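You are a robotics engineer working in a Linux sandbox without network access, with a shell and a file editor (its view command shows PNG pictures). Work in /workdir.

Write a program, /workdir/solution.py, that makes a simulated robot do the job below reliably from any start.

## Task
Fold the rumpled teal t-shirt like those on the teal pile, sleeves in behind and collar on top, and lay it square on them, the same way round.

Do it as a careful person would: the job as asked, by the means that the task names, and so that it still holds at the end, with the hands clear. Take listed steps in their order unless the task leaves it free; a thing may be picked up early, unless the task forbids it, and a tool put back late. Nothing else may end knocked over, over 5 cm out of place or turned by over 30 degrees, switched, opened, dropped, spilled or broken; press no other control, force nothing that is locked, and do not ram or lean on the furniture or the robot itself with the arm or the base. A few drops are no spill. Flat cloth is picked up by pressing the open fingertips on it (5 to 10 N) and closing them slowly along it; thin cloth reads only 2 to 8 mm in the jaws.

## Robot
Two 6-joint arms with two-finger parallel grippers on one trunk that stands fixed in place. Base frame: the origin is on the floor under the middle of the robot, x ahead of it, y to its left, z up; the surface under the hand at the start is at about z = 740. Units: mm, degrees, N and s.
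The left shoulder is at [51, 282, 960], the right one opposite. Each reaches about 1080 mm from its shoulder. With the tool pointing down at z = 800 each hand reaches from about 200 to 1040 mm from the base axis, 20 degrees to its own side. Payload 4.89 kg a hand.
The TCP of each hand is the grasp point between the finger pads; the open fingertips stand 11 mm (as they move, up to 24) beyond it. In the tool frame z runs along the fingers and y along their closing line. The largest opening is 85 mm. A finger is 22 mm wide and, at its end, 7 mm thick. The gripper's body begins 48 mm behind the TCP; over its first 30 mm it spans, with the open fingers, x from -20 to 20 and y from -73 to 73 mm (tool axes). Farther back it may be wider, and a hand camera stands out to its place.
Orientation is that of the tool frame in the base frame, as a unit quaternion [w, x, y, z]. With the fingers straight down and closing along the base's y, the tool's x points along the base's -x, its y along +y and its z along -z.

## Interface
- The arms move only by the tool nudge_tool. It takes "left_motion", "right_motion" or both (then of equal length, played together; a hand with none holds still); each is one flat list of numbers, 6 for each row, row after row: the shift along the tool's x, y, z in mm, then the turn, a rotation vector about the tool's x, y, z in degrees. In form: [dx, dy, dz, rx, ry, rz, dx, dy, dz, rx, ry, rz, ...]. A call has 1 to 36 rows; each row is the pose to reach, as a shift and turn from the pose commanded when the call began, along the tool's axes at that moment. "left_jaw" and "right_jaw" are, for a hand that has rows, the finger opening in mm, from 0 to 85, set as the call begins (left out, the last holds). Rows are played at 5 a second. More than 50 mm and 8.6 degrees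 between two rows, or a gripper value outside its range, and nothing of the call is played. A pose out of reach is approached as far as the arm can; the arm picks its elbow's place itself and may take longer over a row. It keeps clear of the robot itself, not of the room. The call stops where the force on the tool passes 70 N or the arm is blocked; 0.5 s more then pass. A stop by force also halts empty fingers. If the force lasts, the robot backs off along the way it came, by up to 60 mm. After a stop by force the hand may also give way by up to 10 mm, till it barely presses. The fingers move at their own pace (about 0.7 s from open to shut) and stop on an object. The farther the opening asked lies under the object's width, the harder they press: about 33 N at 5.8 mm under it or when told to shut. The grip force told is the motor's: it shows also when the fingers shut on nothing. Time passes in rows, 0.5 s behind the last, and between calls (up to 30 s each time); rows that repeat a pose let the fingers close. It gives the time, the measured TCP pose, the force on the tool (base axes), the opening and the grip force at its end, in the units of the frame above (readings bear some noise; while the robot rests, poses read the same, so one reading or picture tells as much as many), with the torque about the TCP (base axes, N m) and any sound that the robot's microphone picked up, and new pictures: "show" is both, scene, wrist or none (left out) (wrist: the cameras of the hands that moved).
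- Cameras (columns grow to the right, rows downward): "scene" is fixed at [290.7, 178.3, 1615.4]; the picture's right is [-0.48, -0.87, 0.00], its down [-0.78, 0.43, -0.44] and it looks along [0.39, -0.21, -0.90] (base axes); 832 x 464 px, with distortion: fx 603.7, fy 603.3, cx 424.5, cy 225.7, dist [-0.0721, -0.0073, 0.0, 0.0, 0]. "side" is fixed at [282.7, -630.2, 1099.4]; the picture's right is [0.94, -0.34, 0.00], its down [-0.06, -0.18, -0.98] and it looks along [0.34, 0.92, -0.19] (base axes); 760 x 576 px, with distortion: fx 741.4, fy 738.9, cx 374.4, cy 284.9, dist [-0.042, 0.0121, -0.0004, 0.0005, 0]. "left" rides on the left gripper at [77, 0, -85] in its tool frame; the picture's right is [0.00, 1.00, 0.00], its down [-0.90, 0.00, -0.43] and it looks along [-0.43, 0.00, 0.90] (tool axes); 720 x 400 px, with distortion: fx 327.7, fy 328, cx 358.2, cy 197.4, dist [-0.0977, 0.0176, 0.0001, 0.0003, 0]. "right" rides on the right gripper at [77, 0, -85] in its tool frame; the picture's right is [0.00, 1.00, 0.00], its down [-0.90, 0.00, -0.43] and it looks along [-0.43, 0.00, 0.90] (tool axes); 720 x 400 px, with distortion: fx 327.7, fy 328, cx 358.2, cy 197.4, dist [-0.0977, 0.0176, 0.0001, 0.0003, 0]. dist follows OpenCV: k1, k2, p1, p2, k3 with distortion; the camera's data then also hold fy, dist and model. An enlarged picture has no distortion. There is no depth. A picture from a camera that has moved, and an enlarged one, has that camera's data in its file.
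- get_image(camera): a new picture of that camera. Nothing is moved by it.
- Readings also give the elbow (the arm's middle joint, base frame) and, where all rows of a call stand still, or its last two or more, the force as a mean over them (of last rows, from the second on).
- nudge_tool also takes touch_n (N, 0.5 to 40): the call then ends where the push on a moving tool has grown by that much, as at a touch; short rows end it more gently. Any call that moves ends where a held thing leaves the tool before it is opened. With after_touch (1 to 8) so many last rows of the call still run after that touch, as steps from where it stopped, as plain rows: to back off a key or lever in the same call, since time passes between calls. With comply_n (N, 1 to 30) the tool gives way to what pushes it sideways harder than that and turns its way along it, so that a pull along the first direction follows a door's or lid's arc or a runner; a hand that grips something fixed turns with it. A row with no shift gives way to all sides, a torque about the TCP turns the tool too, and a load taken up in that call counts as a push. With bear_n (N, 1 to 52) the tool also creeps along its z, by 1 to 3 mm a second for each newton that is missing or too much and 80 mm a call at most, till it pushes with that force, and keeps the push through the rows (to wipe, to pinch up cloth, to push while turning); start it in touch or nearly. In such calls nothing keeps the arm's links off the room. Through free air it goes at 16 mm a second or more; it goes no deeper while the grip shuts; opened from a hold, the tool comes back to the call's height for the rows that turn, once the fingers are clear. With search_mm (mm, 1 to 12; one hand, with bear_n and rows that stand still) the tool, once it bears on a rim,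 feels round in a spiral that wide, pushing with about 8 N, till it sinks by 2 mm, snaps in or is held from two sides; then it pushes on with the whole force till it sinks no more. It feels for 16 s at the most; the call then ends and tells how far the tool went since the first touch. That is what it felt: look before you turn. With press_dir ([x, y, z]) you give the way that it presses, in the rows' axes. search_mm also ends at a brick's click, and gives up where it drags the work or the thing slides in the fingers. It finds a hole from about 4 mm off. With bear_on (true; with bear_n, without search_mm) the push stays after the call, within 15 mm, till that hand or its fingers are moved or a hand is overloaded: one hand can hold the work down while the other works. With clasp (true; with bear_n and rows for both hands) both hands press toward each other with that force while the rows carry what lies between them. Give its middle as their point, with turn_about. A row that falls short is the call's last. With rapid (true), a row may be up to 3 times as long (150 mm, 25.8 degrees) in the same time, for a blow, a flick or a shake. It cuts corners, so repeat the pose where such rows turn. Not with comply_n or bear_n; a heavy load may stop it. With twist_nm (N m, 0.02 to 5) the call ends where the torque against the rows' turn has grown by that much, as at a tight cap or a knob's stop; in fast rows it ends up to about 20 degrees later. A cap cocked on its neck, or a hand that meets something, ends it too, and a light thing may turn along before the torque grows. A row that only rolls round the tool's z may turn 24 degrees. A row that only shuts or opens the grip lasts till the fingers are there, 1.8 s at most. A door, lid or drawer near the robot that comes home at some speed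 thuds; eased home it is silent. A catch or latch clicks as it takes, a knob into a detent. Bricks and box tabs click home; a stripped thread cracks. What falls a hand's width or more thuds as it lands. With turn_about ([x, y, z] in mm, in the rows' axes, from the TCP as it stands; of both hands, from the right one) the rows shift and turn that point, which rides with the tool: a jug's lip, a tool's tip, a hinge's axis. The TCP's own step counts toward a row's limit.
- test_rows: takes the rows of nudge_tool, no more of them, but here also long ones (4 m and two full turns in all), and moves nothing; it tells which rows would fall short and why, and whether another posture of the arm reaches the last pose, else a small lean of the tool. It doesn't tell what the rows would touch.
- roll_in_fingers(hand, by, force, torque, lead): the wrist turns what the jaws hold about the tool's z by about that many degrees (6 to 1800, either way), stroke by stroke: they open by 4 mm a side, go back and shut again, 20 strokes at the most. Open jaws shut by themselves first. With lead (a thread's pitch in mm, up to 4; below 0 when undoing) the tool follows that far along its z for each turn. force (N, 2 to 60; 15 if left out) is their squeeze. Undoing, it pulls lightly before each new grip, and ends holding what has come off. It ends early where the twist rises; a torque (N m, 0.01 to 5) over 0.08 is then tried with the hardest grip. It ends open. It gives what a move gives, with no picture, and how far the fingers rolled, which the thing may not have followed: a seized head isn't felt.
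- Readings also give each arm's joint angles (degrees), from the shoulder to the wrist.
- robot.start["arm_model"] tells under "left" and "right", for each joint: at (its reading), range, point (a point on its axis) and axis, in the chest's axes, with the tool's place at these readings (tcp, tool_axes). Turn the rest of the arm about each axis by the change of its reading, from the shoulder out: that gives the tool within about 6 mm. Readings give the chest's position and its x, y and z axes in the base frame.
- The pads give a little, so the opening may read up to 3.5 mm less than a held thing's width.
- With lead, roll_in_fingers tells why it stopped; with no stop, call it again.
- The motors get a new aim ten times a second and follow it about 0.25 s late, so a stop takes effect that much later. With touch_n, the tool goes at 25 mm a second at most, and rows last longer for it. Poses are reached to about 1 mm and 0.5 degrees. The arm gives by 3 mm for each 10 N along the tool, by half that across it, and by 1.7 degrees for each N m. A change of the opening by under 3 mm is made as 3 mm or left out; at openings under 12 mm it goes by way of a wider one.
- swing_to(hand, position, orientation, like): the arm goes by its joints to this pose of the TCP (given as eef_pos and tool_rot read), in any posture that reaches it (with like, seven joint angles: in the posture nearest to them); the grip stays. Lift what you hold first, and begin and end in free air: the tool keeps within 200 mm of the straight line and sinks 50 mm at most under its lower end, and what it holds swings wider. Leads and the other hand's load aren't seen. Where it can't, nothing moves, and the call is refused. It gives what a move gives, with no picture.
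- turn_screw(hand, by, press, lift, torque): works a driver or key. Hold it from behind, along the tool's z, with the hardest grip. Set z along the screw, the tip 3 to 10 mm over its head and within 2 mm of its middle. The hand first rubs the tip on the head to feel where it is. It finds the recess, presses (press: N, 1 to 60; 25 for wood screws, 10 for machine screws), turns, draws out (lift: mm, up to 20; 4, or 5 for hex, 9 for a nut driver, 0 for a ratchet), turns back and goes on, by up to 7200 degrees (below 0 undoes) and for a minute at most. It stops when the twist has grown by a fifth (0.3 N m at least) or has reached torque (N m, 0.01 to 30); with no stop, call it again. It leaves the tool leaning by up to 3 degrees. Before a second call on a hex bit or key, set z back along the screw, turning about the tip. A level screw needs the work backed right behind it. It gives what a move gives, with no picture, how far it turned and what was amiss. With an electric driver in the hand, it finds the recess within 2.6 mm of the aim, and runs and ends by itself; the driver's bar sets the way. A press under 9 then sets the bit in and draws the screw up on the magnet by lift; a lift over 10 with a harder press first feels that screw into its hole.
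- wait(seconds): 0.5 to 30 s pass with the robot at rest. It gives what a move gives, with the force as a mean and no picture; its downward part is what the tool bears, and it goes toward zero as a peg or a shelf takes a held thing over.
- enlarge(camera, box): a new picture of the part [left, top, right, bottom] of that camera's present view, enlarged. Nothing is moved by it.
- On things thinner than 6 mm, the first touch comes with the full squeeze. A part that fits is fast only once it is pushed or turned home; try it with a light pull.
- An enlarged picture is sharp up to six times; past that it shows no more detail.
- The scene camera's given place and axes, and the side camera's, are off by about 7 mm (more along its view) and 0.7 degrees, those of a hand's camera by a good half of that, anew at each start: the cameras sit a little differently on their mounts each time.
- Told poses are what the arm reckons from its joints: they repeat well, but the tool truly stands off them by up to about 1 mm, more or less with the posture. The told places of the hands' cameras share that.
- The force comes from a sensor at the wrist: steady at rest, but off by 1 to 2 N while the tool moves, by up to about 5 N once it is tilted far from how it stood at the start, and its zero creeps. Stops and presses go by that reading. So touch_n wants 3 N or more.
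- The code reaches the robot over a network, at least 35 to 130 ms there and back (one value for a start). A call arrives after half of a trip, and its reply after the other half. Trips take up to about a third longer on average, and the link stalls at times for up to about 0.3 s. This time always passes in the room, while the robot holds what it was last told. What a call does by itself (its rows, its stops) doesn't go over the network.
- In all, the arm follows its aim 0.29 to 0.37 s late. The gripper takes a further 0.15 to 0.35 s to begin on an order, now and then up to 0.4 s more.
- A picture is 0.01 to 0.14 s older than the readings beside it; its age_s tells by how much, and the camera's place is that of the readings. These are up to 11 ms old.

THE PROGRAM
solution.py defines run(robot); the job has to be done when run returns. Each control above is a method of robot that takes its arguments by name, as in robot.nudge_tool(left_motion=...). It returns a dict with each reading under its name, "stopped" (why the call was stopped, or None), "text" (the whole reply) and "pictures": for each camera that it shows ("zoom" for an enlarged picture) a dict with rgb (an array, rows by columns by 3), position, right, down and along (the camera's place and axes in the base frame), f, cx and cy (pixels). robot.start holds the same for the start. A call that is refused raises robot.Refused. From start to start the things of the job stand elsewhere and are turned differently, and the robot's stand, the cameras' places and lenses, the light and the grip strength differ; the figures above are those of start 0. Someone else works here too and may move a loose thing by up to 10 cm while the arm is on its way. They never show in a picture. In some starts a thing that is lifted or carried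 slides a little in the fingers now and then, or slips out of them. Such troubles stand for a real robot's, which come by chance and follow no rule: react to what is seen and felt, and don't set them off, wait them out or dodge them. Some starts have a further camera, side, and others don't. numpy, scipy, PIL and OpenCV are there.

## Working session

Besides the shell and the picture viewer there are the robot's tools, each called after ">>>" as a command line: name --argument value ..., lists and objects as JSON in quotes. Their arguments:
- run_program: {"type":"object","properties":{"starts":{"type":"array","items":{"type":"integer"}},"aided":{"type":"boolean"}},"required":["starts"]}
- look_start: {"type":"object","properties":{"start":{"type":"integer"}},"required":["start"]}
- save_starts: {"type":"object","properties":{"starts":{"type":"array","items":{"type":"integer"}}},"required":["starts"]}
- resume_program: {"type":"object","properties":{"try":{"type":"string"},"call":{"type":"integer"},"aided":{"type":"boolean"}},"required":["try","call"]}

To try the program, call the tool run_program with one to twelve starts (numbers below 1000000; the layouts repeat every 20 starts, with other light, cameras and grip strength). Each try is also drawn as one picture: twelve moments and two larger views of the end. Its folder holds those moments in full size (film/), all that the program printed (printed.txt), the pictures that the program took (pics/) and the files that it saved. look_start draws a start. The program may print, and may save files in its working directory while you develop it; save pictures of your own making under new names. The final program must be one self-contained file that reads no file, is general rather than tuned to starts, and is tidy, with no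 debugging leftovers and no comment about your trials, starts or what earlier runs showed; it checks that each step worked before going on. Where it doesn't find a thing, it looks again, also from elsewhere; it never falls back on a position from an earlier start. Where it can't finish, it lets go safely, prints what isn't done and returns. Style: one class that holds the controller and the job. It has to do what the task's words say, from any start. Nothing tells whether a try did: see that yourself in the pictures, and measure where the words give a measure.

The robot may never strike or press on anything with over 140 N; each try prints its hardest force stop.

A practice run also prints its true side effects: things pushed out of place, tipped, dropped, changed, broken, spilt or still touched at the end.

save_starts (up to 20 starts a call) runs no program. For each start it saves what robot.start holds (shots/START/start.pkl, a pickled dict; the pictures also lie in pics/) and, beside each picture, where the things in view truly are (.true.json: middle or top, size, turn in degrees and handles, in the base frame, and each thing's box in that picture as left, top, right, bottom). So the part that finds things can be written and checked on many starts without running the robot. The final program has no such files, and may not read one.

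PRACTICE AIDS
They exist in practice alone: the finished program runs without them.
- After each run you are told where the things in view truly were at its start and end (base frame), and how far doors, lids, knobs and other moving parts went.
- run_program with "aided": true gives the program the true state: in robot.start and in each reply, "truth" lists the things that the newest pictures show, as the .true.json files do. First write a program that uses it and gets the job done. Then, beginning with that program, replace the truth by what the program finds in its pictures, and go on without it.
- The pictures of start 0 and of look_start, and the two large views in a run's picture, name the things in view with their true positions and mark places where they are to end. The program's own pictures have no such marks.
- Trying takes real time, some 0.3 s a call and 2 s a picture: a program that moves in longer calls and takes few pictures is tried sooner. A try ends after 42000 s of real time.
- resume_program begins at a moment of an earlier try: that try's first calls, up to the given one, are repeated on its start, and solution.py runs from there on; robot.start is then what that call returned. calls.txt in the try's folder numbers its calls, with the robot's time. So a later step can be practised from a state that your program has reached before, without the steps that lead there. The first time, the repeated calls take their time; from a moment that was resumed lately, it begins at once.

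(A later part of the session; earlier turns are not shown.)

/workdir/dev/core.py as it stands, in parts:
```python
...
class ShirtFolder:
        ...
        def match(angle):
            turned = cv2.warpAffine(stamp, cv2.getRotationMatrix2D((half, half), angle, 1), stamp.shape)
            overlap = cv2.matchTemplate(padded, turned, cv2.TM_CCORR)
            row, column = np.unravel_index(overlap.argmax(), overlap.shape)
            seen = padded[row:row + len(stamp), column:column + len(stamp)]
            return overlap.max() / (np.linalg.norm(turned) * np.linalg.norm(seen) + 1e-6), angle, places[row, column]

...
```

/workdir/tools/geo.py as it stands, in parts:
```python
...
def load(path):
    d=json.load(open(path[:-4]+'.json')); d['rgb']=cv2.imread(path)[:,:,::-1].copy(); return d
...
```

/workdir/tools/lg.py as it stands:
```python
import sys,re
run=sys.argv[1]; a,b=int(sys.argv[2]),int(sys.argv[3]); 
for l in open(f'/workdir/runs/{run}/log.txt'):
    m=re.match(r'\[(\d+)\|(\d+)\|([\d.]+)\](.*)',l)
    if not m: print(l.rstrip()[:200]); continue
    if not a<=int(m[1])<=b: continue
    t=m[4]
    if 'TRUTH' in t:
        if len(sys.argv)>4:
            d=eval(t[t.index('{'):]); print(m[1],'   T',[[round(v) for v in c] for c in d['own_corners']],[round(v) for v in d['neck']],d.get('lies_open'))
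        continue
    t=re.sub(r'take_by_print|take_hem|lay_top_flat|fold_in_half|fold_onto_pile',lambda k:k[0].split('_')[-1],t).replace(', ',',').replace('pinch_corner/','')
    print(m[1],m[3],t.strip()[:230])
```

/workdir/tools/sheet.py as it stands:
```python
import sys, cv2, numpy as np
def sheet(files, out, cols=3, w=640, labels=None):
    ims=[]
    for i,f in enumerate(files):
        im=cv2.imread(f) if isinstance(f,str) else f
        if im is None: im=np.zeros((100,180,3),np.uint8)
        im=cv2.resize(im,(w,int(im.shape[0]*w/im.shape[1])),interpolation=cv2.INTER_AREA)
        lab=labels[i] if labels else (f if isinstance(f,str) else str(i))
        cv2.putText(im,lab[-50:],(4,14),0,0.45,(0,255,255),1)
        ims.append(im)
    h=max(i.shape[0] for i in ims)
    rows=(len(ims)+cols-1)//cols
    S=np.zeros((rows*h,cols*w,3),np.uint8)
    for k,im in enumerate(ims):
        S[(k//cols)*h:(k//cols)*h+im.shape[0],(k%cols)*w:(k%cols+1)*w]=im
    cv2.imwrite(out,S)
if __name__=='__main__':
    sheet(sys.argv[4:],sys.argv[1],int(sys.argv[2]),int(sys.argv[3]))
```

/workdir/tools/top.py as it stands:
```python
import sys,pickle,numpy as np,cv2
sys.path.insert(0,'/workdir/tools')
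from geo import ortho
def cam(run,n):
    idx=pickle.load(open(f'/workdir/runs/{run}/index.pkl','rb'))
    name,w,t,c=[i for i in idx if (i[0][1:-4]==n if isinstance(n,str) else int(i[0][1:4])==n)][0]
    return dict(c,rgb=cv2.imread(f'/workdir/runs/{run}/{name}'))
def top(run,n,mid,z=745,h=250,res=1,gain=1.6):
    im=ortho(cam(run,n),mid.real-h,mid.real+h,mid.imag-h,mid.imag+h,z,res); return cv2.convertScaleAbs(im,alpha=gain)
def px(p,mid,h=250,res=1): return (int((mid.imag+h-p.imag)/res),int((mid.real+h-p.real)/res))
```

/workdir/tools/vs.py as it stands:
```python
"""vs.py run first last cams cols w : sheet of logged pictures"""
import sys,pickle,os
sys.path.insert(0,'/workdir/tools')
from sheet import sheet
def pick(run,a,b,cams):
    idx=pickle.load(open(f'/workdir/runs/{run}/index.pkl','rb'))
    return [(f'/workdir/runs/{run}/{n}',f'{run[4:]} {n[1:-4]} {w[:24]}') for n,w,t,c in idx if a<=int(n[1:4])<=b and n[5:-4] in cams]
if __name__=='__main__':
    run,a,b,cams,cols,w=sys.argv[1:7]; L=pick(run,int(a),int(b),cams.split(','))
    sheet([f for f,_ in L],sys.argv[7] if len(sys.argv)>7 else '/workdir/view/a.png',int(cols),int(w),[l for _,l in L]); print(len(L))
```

View /workdir/view/a.png

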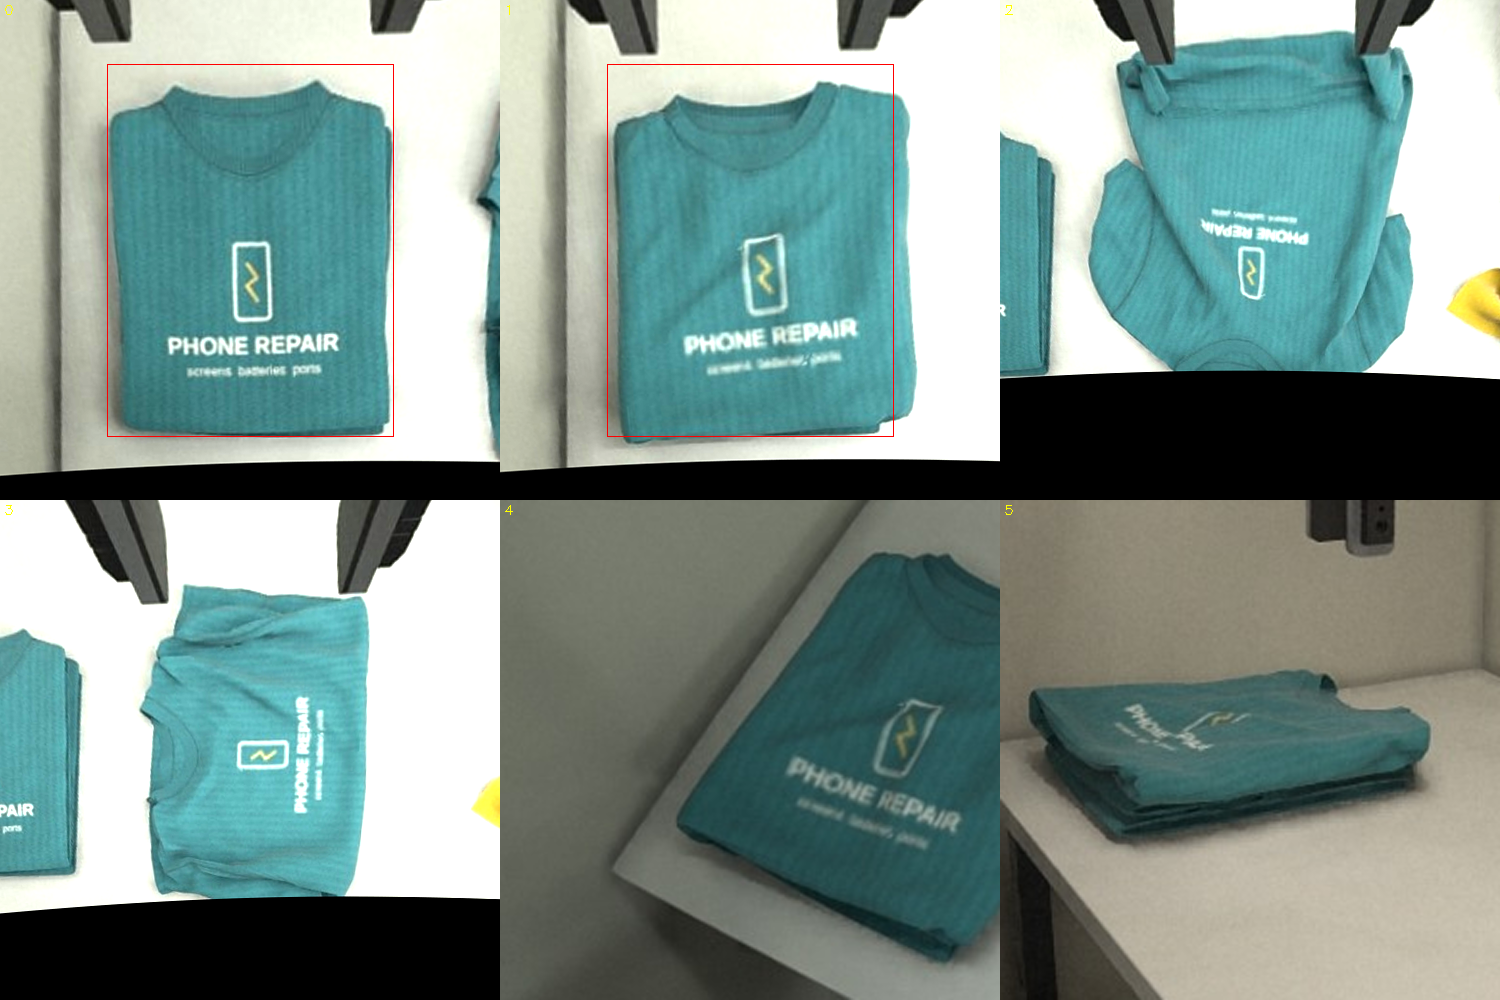

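```bash
cd /workdir; python tools/lg.py 008_start0 17 200 T | grep -v "plan\|pinch L\|release" | cut -c1-150; python tools/vs.py 008_start0 20 200 side,scene 5 380
```

```text
17 28.8 print (763-63j) True
18 31.5 print L[390,360,1161] F[0,0,0] w0.0 R[390,-360,1160] F[0,0,-1] w85.3
19 33.5 print L[390,360,1161] F[0,0,0] w0.0 R[769,-58,955] F[0,0,0] w50.0
19 33.5 print (757-51j) True
21    T [[588, 96, 742], [645, 36, 742], [630, -56, 741], [670, 143, 741]] [776, -69, 741] 0.14
22 38.8 print/pinch/shift L[390,360,1161] F[0,-1,-1] w0.0 R[760,-51,770] F[1,2,12] w52.4
23 41.7 print/pinch/shift L[389,360,1162] F[0,-1,-1] w0.0 R[760,-51,777] F[-2,-1,25] w6.5
23    T [[588, 96, 742], [646, 36, 742], [629, -56, 741], [670, 143, 741]] [775, -70, 741] 0.14
24 44.5 print L[390,360,1161] F[0,-1,0] w0.0 R[580,204,1447] F[2,1,-1] w5.1
24    T [[569, 258, 907], [537, 323, 923], [550, 216, 1167], [612, 197, 1111]] [543, 183, 1315] 0.09
25    T [[594, 225, 905], [541, 276, 916], [558, 196, 1168], [637, 179, 1116]] [547, 177, 1317] 0.08
26    T [[631, 189, 906], [571, 236, 912], [566, 188, 1168], [649, 174, 1118]] [551, 175, 1316] 0.07
27 48.3 print L[565,123,1055] F[0,0,0] w40.1 R[584,-318,881] F[1,0,-1] w5.1
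27    T [[587, 147, 742], [475, 147, 754], [514, -214, 741], [587, -129, 741]] [543, -321, 747] 0.26
29 48.3 corner (641+3j) -117
31    T [[587, 146, 742], [479, 146, 755], [514, -214, 741], [587, -129, 741]] [543, -321, 747] 0.26
32 56.0 print/pinch/shift L[631,-18,771] F[-2,1,17] w4.1 R[584,-318,881] F[0,0,0] w5.1
32    T [[604, 139, 742], [504, 142, 754], [514, -214, 741], [587, -129, 741]] [543, -321, 747] 0.26
33 59.2 hem L[456,94,1291] F[0,-2,0] w3.7 R[455,-243,1299] F[0,2,-1] w5.1
33    T [[461, 179, 986], [422, 127, 1067], [440, -235, 1006], [482, -232, 951]] [505, -303, 1170] 0.11
34    T [[468, 171, 984], [427, 127, 1066], [447, -236, 1006], [489, -234, 952]] [508, -302, 1172] 0.11
35    T [[469, 174, 985], [425, 128, 1066], [448, -236, 1006], [493, -232, 952]] [507, -303, 1171] 0.11
36 61.9 hem L[776,96,996] F[0,-1,0] w3.7 R[776,-247,993] F[0,1,0] w5.1
36    T [[731, 161, 742], [758, 98, 770], [691, -225, 759], [693, -230, 741]] [824, -283, 853] 0.13
37    T [[731, 161, 742], [761, 99, 769], [691, -225, 759], [693, -230, 741]] [826, -282, 854] 0.13
38    T [[731, 161, 742], [763, 96, 770], [691, -225, 759], [693, -230, 741]] [824, -283, 853] 0.13
38 61.9 corner (716+113j) -32
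38 61.9 hem 266
39 64.2 hem L[917,92,870] F[-1,-3,-1] w3.7 R[916,-245,871] F[1,3,0] w4.8
39    T [[732, 163, 742], [786, 91, 770], [697, -214, 761], [695, -222, 741]] [865, -305, 749] 0.27
40    T [[732, 163, 742], [785, 91, 769], [698, -214, 761], [695, -221, 741]] [867, -304, 748] 0.27
42    T [[734, 166, 743], [789, 92, 764], [697, -216, 760], [695, -222, 741]] [867, -305, 748] 0.31
43 67.9 hem L[735,114,1036] F[0,0,0] w44.9 R[915,-246,871] F[0,2,0] w4.8
43 67.9 corner (743+160j) -29
45    T [[739, 170, 743], [789, 93, 766], [697, -216, 760], [695, -222, 741]] [866, -306, 748] 0.31
46 72.8 hem/pinch/shift L[763,149,767] F[0,2,12] w4.1 R[915,-246,871] F[-1,1,-2] w4.8
46    T [[732, 161, 746], [787, 91, 763], [697, -216, 760], [695, -222, 741]] [866, -306, 748] 0.3
47 76.8 hem L[458,151,1296] F[0,-1,-1] w3.7 R[457,-300,1300] F[-1,1,-2] w4.8
47    T [[454, 186, 1276], [539, 65, 1056], [424, -263, 1008], [454, -254, 951]] [502, -336, 1160] 0.15
48    T [[455, 186, 1276], [542, 71, 1059], [438, -263, 1007], [476, -259, 950]] [505, -338, 1161] 0.15
49    T [[455, 186, 1276], [539, 68, 1057], [437, -263, 1007], [479, -259, 950]] [504, -337, 1161] 0.15
50 80.4 hem L[774,147,996] F[1,0,-1] w3.7 R[776,-303,997] F[1,2,0] w4.8
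50    T [[771, 175, 966], [852, 71, 760], [679, -253, 757], [666, -256, 741]] [816, -322, 848] 0.16
51    T [[771, 175, 966], [853, 71, 760], [679, -253, 757], [666, -256, 741]] [817, -321, 848] 0.17
52    T [[771, 175, 966], [852, 71, 760], [679, -253, 757], [666, -256, 741]] [816, -322, 848] 0.16
52 80.4 corner (685-83j) -36
52 80.4 hem 373
53 82.9 hem L[916,149,870] F[0,0,0] w3.7 R[916,-301,869] F[0,0,-1] w4.4
53    T [[881, 146, 850], [876, 75, 751], [691, -236, 753], [672, -243, 741]] [886, -319, 746] 0.25
55    T [[881, 146, 849], [876, 75, 751], [691, -236, 753], [672, -243, 741]] [886, -319, 746] 0.25
56    T [[905, 198, 742], [876, 74, 751], [691, -236, 753], [672, -243, 741]] [886, -319, 746] 0.26
57 86.8 hem L[704,-83,1036] F[0,0,0] w44.9 R[915,-301,869] F[0,1,0] w4.4
57 86.8 corner (795+87j) -38
59    T [[905, 198, 742], [875, 74, 750], [691, -236, 753], [672, -243, 741]] [886, -319, 746] 0.26
60 96.3 hem/pinch/shift L[814,74,769] F[-1,1,11] w4.8 R[914,-301,870] F[0,1,-1] w4.4
60    T [[897, 197, 742], [865, 67, 743], [691, -236, 753], [672, -243, 741]] [886, -319, 746] 0.26
61 100.4 hem L[459,133,1297] F[0,-1,0] w2.4 R[459,-284,1300] F[0,1,-1] w4.4
61    T [[535, 141, 1023], [454, 151, 1109], [405, -168, 1031], [425, -133, 991]] [479, -324, 1153] 0.14
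62    T [[536, 142, 1024], [451, 151, 1109], [413, -167, 1030], [448, -128, 992]] [478, -328, 1153] 0.14
63    T [[530, 140, 1021], [455, 151, 1109], [409, -167, 1031], [449, -127, 992]] [477, -326, 1153] 0.13
64 103.9 hem L[776,132,996] F[1,-1,-1] w2.4 R[774,-284,994] F[0,1,-1] w4.4
64    T [[849, 166, 743], [770, 153, 803], [682, -173, 742], [678, -145, 741]] [792, -308, 838] 0.15
65    T [[849, 166, 743], [769, 153, 803], [682, -173, 741], [679, -145, 741]] [788, -309, 838] 0.15
66    T [[849, 166, 743], [767, 153, 803], [682, -173, 741], [678, -145, 741]] [787, -309, 837] 0.15
66 103.9 corner (760+118j) -40
66 103.9 hem 220
67 106.8 hem L[916,132,870] F[0,-1,-1] w2.4 R[916,-284,869] F[-1,1,-1] w4.1
67    T [[829, 185, 744], [803, 136, 758], [708, -143, 749], [706, -119, 741]] [847, -325, 746] 0.25
70    T [[830, 181, 744], [805, 132, 758], [709, -142, 749], [707, -118, 741]] [847, -326, 745] 0.25
71 111.4 hem L[781,118,1035] F[-1,0,0] w44.9 R[916,-285,869] F[1,1,-2] w4.1
71 111.4 corner (814+143j) -32
73    T [[827, 181, 745], [811, 129, 747], [709, -142, 749], [707, -118, 741]] [847, -326, 745] 0.26
74 116.2 hem/pinch/shift L[834,130,771] F[-1,-3,14] w6.1 R[915,-285,869] F[1,1,-1] w4.1
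74    T [[830, 182, 744], [813, 134, 749], [709, -142, 749], [707, -118, 741]] [847, -326, 745] 0.25
75 119.4 hem L[459,146,1295] F[0,-1,-1] w5.1 R[458,-301,1300] F[0,1,-1] w4.1
75    T [[469, 198, 1197], [455, 168, 1258], [397, -181, 1030], [428, -145, 992]] [469, -342, 1151] 0.14
76    T [[472, 199, 1198], [455, 168, 1258], [413, -179, 1029], [453, -139, 993]] [473, -345, 1152] 0.15
77    T [[465, 198, 1197], [454, 167, 1258], [396, -180, 1031], [437, -140, 993]] [466, -342, 1151] 0.15
78 122.1 hem L[776,149,996] F[0,0,-1] w5.1 R[776,-300,996] F[0,2,1] w4.1
78    T [[758, 185, 899], [769, 161, 959], [687, -180, 743], [689, -155, 741]] [784, -327, 839] 0.15
79    T [[758, 185, 899], [769, 160, 959], [686, -180, 741], [689, -155, 741]] [783, -325, 838] 0.15
80    T [[763, 186, 898], [769, 160, 959], [686, -180, 741], [689, -155, 741]] [793, -328, 839] 0.15
80 122.1 corner (743+122j) -57
80 122.1 hem 240
81 125.3 hem L[915,148,871] F[0,-1,-1] w4.8 R[916,-300,870] F[0,2,-1] w4.1
81    T [[904, 197, 760], [894, 148, 835], [710, -150, 752], [713, -129, 741]] [852, -329, 742] 0.24
82    T [[898, 193, 759], [894, 148, 835], [710, -150, 752], [713, -129, 741]] [852, -329, 742] 0.24
83    T [[904, 197, 760], [894, 148, 835], [710, -150, 752], [713, -129, 741]] [852, -329, 742] 0.24
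84    T [[936, 193, 744], [901, 154, 753], [712, -148, 752], [716, -128, 741]] [853, -330, 742] 0.26
85 129.8 hem L[761,121,1034] F[0,-1,1] w44.9 R[915,-301,870] F[0,0,-1] w4.1
85 129.8 corner (721-106j) -34
87    T [[936, 193, 744], [901, 154, 753], [711, -149, 743], [720, -128, 740]] [853, -330, 742] 0.26
88 135.3 hem/pinch/shift L[741,-120,768] F[0,-1,9] w5.1 R[915,-301,870] F[0,1,-2] w4.1
88    T [[936, 193, 744], [901, 154, 753], [721, -136, 742], [729, -116, 740]] [853, -330, 742] 0.25
90 135.3 LET GO
32
```

View /workdir/view/a.png

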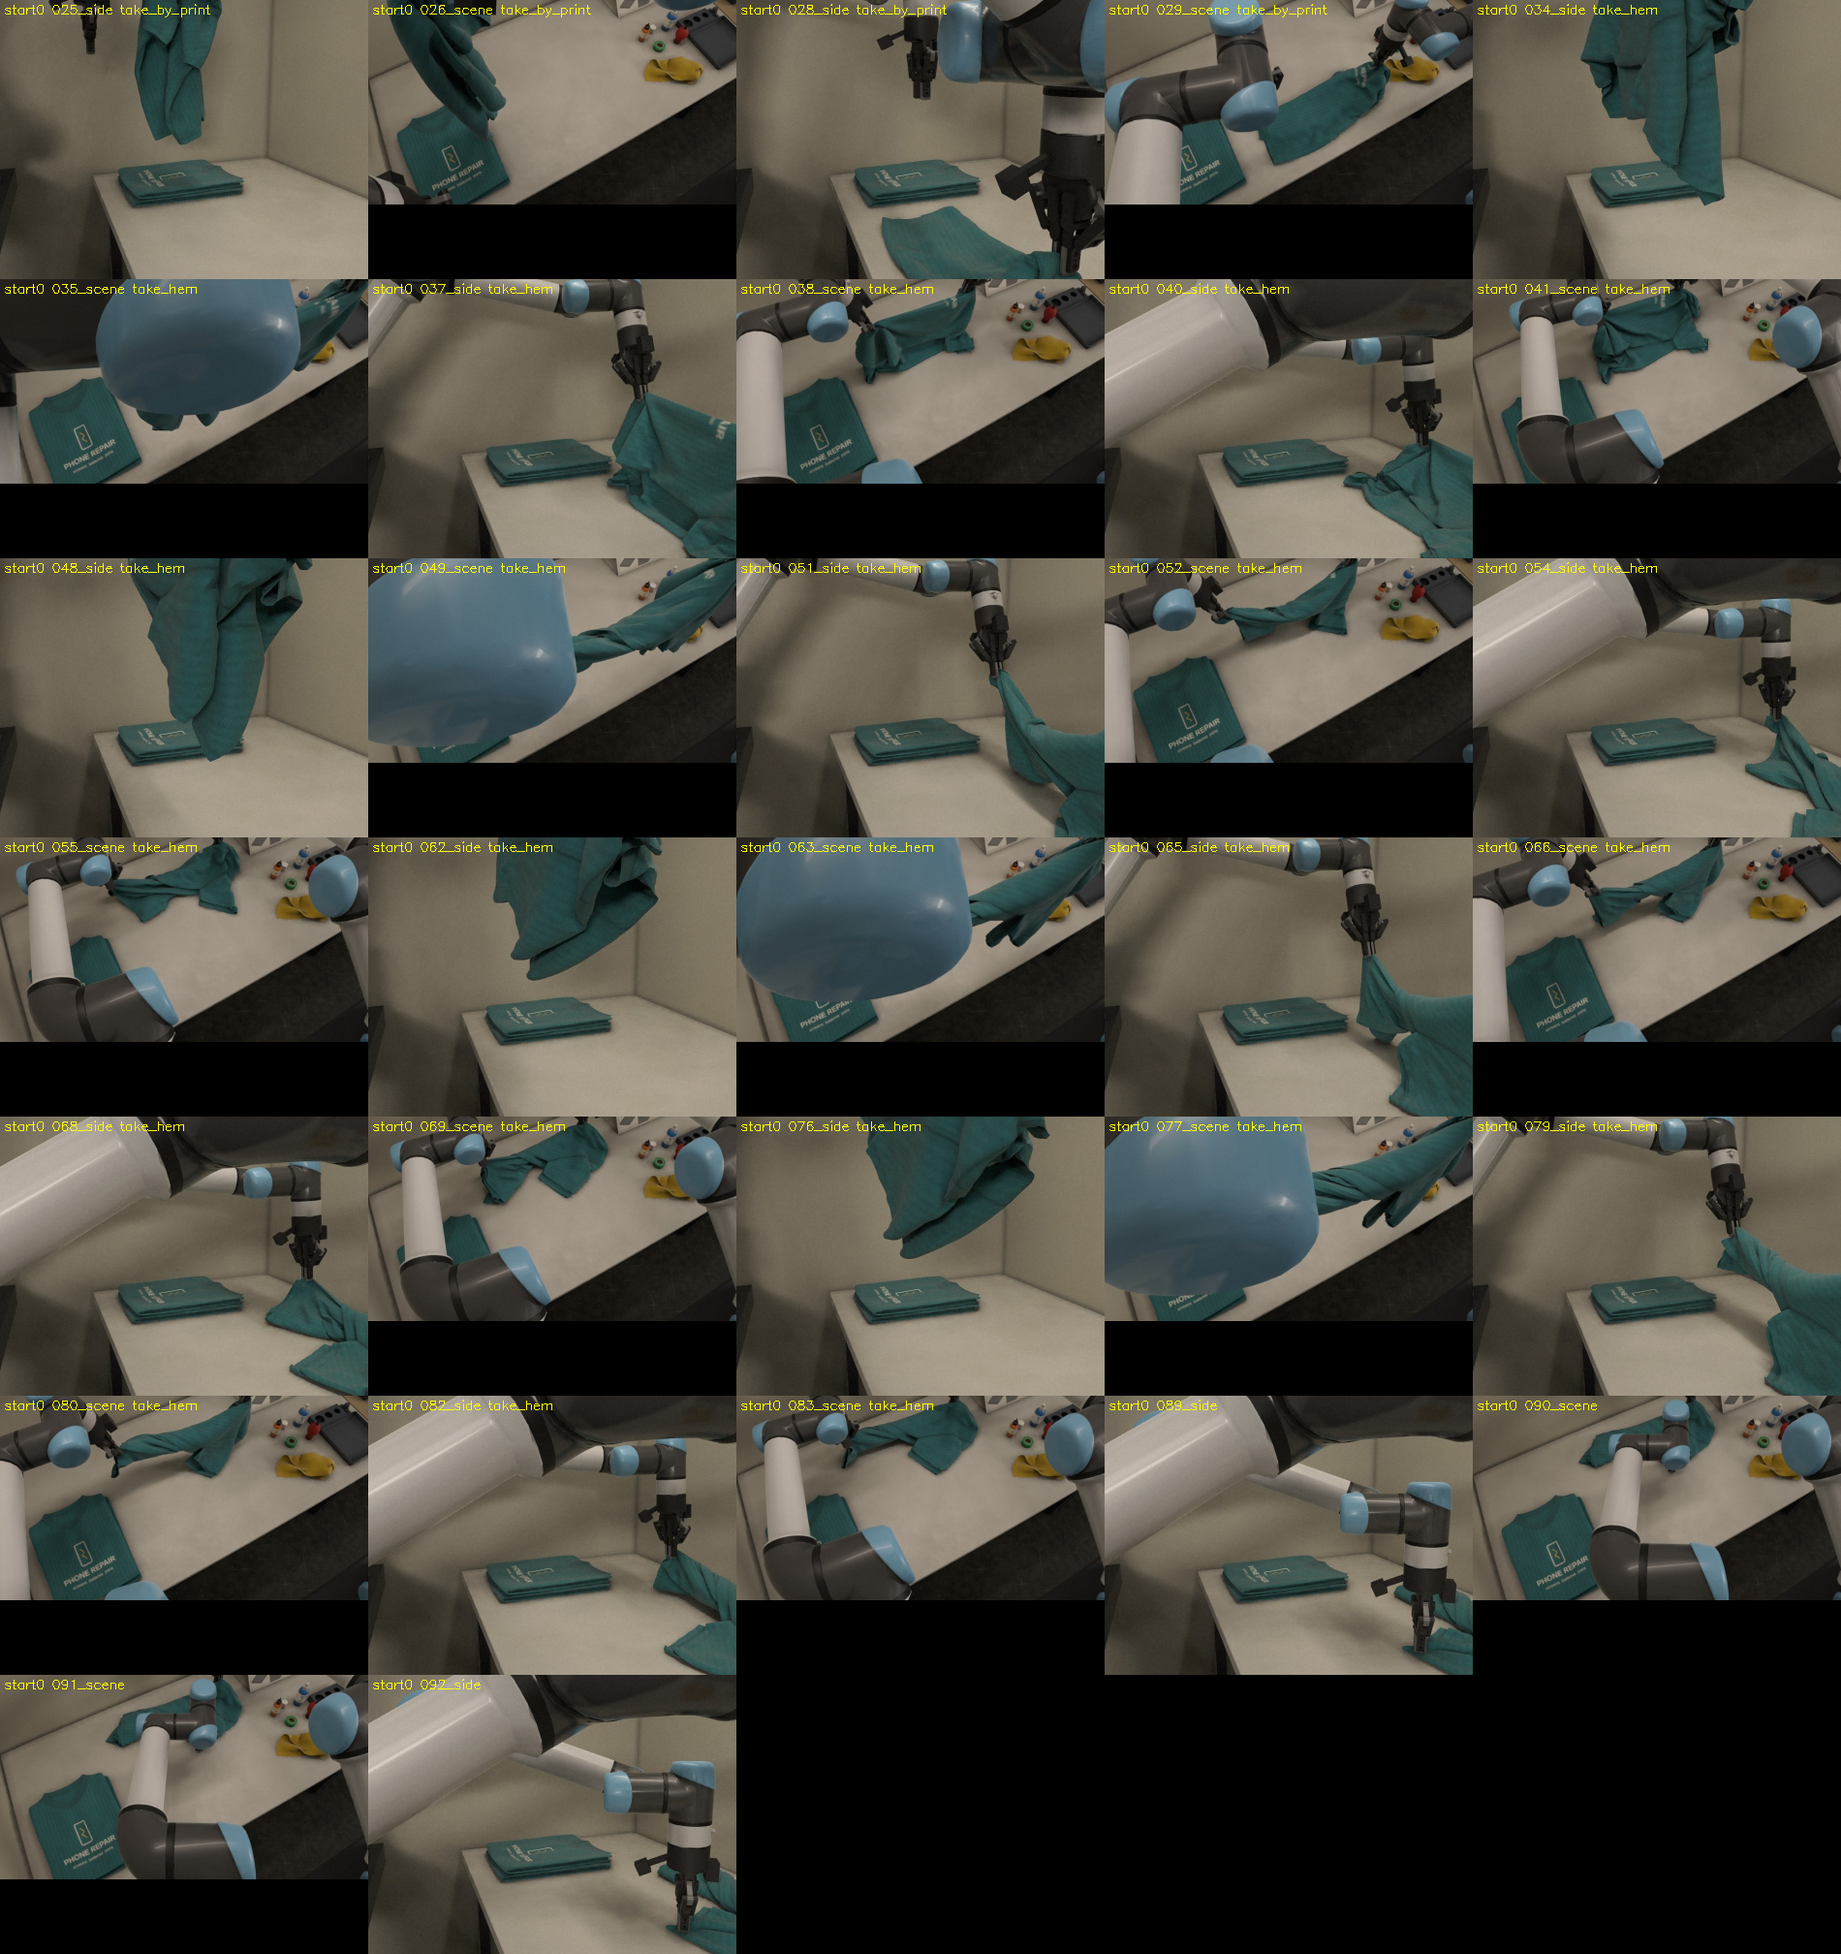

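```bash
cd /workdir; cat > tools/hem.py <<'EOF'
import sys,re,numpy as np
for run in sys.argv[1:]:
    print('==',run); L=R=None; last=None; pend=None
    for l in open(f'/workdir/runs/{run}/log.txt'):
        m=re.match(r'\[(\d+)\|(\d+)\|([\d.]+)\](.*)',l)
        if not m: continue
        t=m[4]; p=re.search(r'L(\[.*?\]) F(\[.*?\]) w([\d.]+) R(\[.*?\]) F(\[.*?\]) w([\d.]+)(.*)',t)
        if p:
            w=t.split()[0]; nL,nR=np.array(eval(p[1])),np.array(eval(p[4]))
            if L is not None and max(nL[2],nR[2])>1250 and 'look' not in w and 'survey' not in w and min(float(p[3]),float(p[6]))<15: pend=(m[1],m[3],w,p[3],p[6],p[7])
            elif p[7].strip() and 'survey' not in w: print('  ',m[1],w,p[7][:90])
            L,R=nL,nR
        elif 'TRUTH' in t and pend:
            d=eval(t[t.index('{'):]); C=np.array(d['own_corners']+[d['neck']])
            print('  ',*pend[:3],'w',pend[3],pend[4],'span',round(np.linalg.norm(L-R)),'L',np.linalg.norm(C-L,axis=1).round().astype(int),'R',np.linalg.norm(C-R,axis=1).round().astype(int),'drop',(max(L[2],R[2])-C[:,2]).round().astype(int),pend[5][:40]); pend=None
        elif t.strip().startswith('hem') or 'LET GO' in t: print('        ',t.strip())
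EOF
python tools/hem.py 008_start{7,8,2,4,10,5,9,16,17,18,19}
python - <<'EOF'
import sys,re; sys.path.insert(0,'tools')
from top import *; from sheet import sheet
ims=[];labs=[]
for k in (0,7,8,2,4,10,5,9,16,17,18,19):
    r=f'008_start{k}'; idx=pickle.load(open(f'runs/{r}/index.pkl','rb'))
    n=[i for i in idx if i[1]=='take_by_print' and i[0].endswith('left.jpg')][0][0]
    ims.append(cv2.imread(f'runs/{r}/{n}')); labs.append(f'{k} {n}')
sheet(ims,'view/a.png',3,500,labs)
EOF
```

```text
== 008_start7
   24 39.5 take_by_print w 0.0 8.0 span 381 L [282 276 257 297 366] R [552 551 328 285  64] drop [540 537 320 271  51]   
   33 51.1 take_hem w 3.2 7.2 span 322 L [281 259 505 377 317] R [444 440 325 292  82] drop [282 262 315 284  73]   
         hem 263
   47 70.6 take_hem w 2.8 6.8 span 373 L [118  52 514 427 361] R [401 396 326 304  86] drop [125  55 323 298  74]   
         hem 212
   61 91.1 take_hem w 2.8 6.0 span 422 L [133 312 442 459 417] R [438 490 316 310  92] drop [137 303 293 301  80]   
         hem 232
   75 112.1 take_hem w 2.0 5.6 span 443 L [324 154 368 403 461] R [450 479 309 311 112] drop [307 158 248 273 102]   
         hem 271
         LET GO
== 008_start8
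   24 39.6 take_by_print w 0.0 6.4 span 378 L [339 288 238 307 306] R [549 543 285 325 139] drop [548 534 284 317 133]   
   33 50.9 take_hem w 2.4 5.6 span 335 L [324 265 471 463 387] R [509 437 311 341 150] drop [322 264 309 340 143]   
         hem 297
   47 71.5 take_hem w 4.0 5.2 span 454 L [ 21 233 523 550 484] R [469 482 314 344 149] drop [ 17 232 303 343 149]   
         hem 265
   61 88.2 take_hem w 1.6 5.2 span 421 L [301 208 387 410 447] R [510 485 304 326 149] drop [300 210 260 295 148]   
         hem 231
   75 108.2 take_hem w 1.6 5.2 span 451 L [294  52 375 395 461] R [428 454 301 325 148] drop [273  57 241 277 146]   
         hem 261
         LET GO
== 008_start2
   24 41.7 take_by_print w 0.0 6.4 span 328 L [300 272 168 186 277] R [559 557 293 325 116] drop [558 543 291 317 104]   
   34 54.4 take_hem w 3.2 6.0 span 334 L [314 273 444 416 379] R [475 446 305 334 130] drop [317 277 305 326 116]   
         hem 285
   48 75.3 take_hem w 3.6 4.8 span 387 L [ 87  65 518 454 432] R [418 425 318 338 128] drop [ 86  57 315 329 120]   
         hem 230
   62 95.0 take_hem w 2.8 4.3 span 427 L [128 252 460 451 473] R [466 488 308 338 128] drop [128 242 296 320 122]   
         hem 197
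   76 115.1 take_hem w 2.8 4.3 span 445 L [298 182 397 387 483] R [464 484 299 328 134] drop [288 184 256 278 131]   
         hem 244
         LET GO
== 008_start4
   24 take_by_print  stopped in row 4 (right hand): the held thing left the tool; the commanded pose is now th
         LET GO
   39 65.6 take_by_print w 45.2 8.5 span 341 L [300 266 214 241 299] R [530 529 318 280  81] drop [530 524 309 264  75]   
   48 80.0 take_hem w 3.6 8.1 span 336 L [285 201 525 400 351] R [476 450 318 287  92] drop [285 193 303 282  82]   
         hem 275
   62 96.1 take_hem w 4.0 7.5 span 390 L [ 48 169 468 445 407] R [407 353 307 292  96] drop [ 45 147 300 284  88]   
         hem 286
   76 113.2 take_hem w 3.6 7.5 span 408 L [234 189 394 422 431] R [489 456 298 286 104] drop [228 192 266 273  98]   
         hem 254
   90 133.5 take_hem w 4.0 7.2 span 424 L [217  51 364 405 440] R [445 444 294 283 104] drop [218  52 242 257  98]   
         hem 233
         LET GO
== 008_start10
   25 45.4 take_by_print w 0.0 7.5 span 468 L [354 379 338 403 470] R [543 542 334 320 130] drop [528 528 328 313 111]   
   34 59.6 take_hem w 3.6 6.8 span 286 L [313 270 469 443 310] R [478 460 329 332 150] drop [306 258 324 332 127]   
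         hem 319
   49 78.6 take_hem w 3.1 6.5 span 387 L [ 32 135 521 530 407] R [415 424 328 335 156] drop [ 18 133 323 334 147]   
         hem 358
   63 99.9 take_hem w 3.1 6.0 span 404 L [232 222 416 446 426] R [490 474 314 321 158] drop [225 226 288 310 152]   
         hem 239
   77 120.6 take_hem w 3.9 6.0 span 442 L [109  29 418 453 457] R [478 466 311 318 162] drop [109  20 276 300 156]   
         hem 251
         LET GO
== 008_start5
   24 41.5 take_by_print w 0.0 8.9 span 380 L [296 292 241 272 341] R [559 553 283 288  73] drop [550 541 281 277  71]   
   33 54.1 take_hem w 3.2 7.6 span 300 L [241 336 432 367 326] R [395 450 288 295  89] drop [243 339 286 285  79]   
         hem 286
   47 70.2 take_hem w 1.9 5.9 span 359 L [421  37 521 446 364] R [516 384 319 308  88] drop [417  29 313 306  76]   
         hem 420
   61 93.0 lay_top_flat w 1.9 3.5 span 345 L [315  33 561 691 682] R [ 36 363 611 560 686] drop [ 20  27 554 556 660]   
   77 114.3 fold_in_half w 3.2 3.5 span 287 L [582 429 196 345 248] R [586 554 377 198 162] drop [563 426 196 195 132]   
   99 fold_onto_pile  stopped in row 3 (left hand): the held thing left the tool; the commanded pose is now the
         LET GO
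== 008_start9
   24 42.2 take_by_print w 0.0 5.9 span 375 L [326 305 193 287 318] R [554 552 315 321 128] drop [550 543 310 315 121]   
   33 53.9 take_hem w 3.1 5.1 span 333 L [328 254 433 433 383] R [483 452 303 332 133] drop [331 255 302 329 116]   
         hem 271
   47 70.9 take_hem w 3.9 5.1 span 416 L [ 26  21 484 473 461] R [428 396 308 332 135] drop [ 27   8 299 325 127]   
         hem 370
   61 90.8 take_hem w 0.0 4.7 span 415 L [745 707 602 513 440] R [567 555 317 336 130] drop [555 543 297 334 121]   
         LET GO
== 008_start16
   25 46.5 take_by_print w 0.0 8.3 span 391 L [340 319 216 349 380] R [538 541 289 280  91] drop [537 537 285 258  75]   
   34 64.2 take_hem w 5.6 7.7 span 292 L [299 276 345 355 314] R [409 435 284 303 113] drop [304 276 271 291 102]   
         hem 284
   48 85.4 take_hem w 2.9 6.7 span 370 L [454  38 483 449 380] R [528 395 304 311 116] drop [446  33 301 307 104]   
         hem 464
   62 108.5 lay_top_flat w 1.9 4.0 span 376 L [360  31 548 683 696] R [ 25 394 646 564 691] drop [ 19  25 545 558 667]   
   77 130.0 fold_in_half w 2.4 3.5 span 494 L [414  44 523 552 507] R [576 493 537 185 195] drop [404  43 466 177 175]   
   80 fold_in_half   | t: 134.6
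   92 156.1 fold_onto_pile w 2.4 8.8 span 175 L [178 318  23 509 392] R [ 91 280 183 461 377] drop [ 94 284  22 463 377]   
   95 fold_onto_pile   | t: 159.0
== 008_start17
   23 40.5 take_by_print w 0.0 7.5 span 421 L [379 369 349 349 407] R [546 558 339 246  52] drop [544 547 336 223  31]   
   33 57.6 take_hem w 4.4 6.8 span 334 L [ 37 470 316 243 337] R [363 491 294 215  46] drop [ 25 452 256 151  45]   
         hem 449
   47 78.1 lay_top_flat w 4.4 2.9 span 379 L [ 36 396 726 538 686] R [406  33 585 671 703] drop [ 24  29 585 533 667]   
   53 84.2 lay_top_flat w 4.4 2.9 span 384 L [ 36 403 700 523 669] R [404  37 561 655 687] drop [ 22  22 560 522 649]   
   68 104.8 fold_in_half w 3.6 4.7 span 260 L [602 681 374 102 182] R [643 603 174 305 137] drop [600 596 154  96  91]   
   71 107.6 fold_in_half w 3.6 4.7 span 262 L [555 623 377 105 180] R [591 545 186 305 157] drop [554 560 189  98 114]   | t: 107.6
   74 fold_in_half/release   | t: 109.7
   82 123.5 fold_onto_pile w 3.1 2.3 span 63 L [557 444  29 570 344] R [548 430  67 549 356] drop [543 438  17 550 328]  stopped in row 12 (right hand): the for
         LET GO
== 008_start18
   24 40.9 take_by_print w 0.0 6.7 span 378 L [378 330 233 333 327] R [561 546 283 341 125] drop [561 540 278 328 119]   
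   33 54.6 take_hem w 3.5 5.1 span 332 L [233 346 434 444 371] R [441 492 285 350 140] drop [233 350 285 346 128]   
         hem 291
   47 71.9 take_hem w 2.9 4.8 span 411 L [404  24 531 518 454] R [519 425 311 354 141] drop [393  20 310 350 129]   
         hem 448
   61 92.1 lay_top_flat w 2.9 2.4 span 368 L [326  24 566 670 697] R [ 71 382 648 565 673] drop [ 51  20 562 563 661]   
         LET GO
== 008_start19
   24 42.7 take_by_print w 0.0 7.1 span 387 L [281 275 218 278 364] R [546 547 303 289 114] drop [535 532 301 275  96]   
   33 54.8 take_hem w 0.0 6.9 span 292 L [650 633 458 401 286] R [554 541 304 302 127] drop [549 533 297 301 116]   
         LET GO
   38 57.5 let_go/release w 44.9 6.9 span 299 L [713 696 506 456 318] R [555 541 305 303 127] drop [614 599 363 367 181]   
   39 59.5 let_go w 44.9 6.9 span 601 L [768 748 667 587 559] R [554 541 304 302 127] drop [548 533 297 301 116]   
   52 83.7 take_by_print w 44.9 5.3 span 381 L [297 332 170 307 269] R [403 409 357 204 252] drop [401 401 340 197 245]   
   61 96.0 take_hem w 1.2 4.8 span 333 L [492  95 476 468 450] R [451 307 350 343 255] drop [438  83 342 340 246]   
         hem 451
   76 116.0 lay_top_flat w 1.2 4.4 span 370 L [394  92 514 672 660] R [ 33 333 669 556 681] drop [ 27  61 507 559 644]   
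   91 136.6 fold_in_half w 3.7 3.2 span 338 L [717 609 137 361 180] R [619 735 369 156 212] drop [617 602 137 156  86]   
   105 167.4 fold_onto_pile w 8.1 6.9 span 246 L [355 118 160 489 145] R [450 286 265 508 323] drop [356 120 158 483 141]   
```

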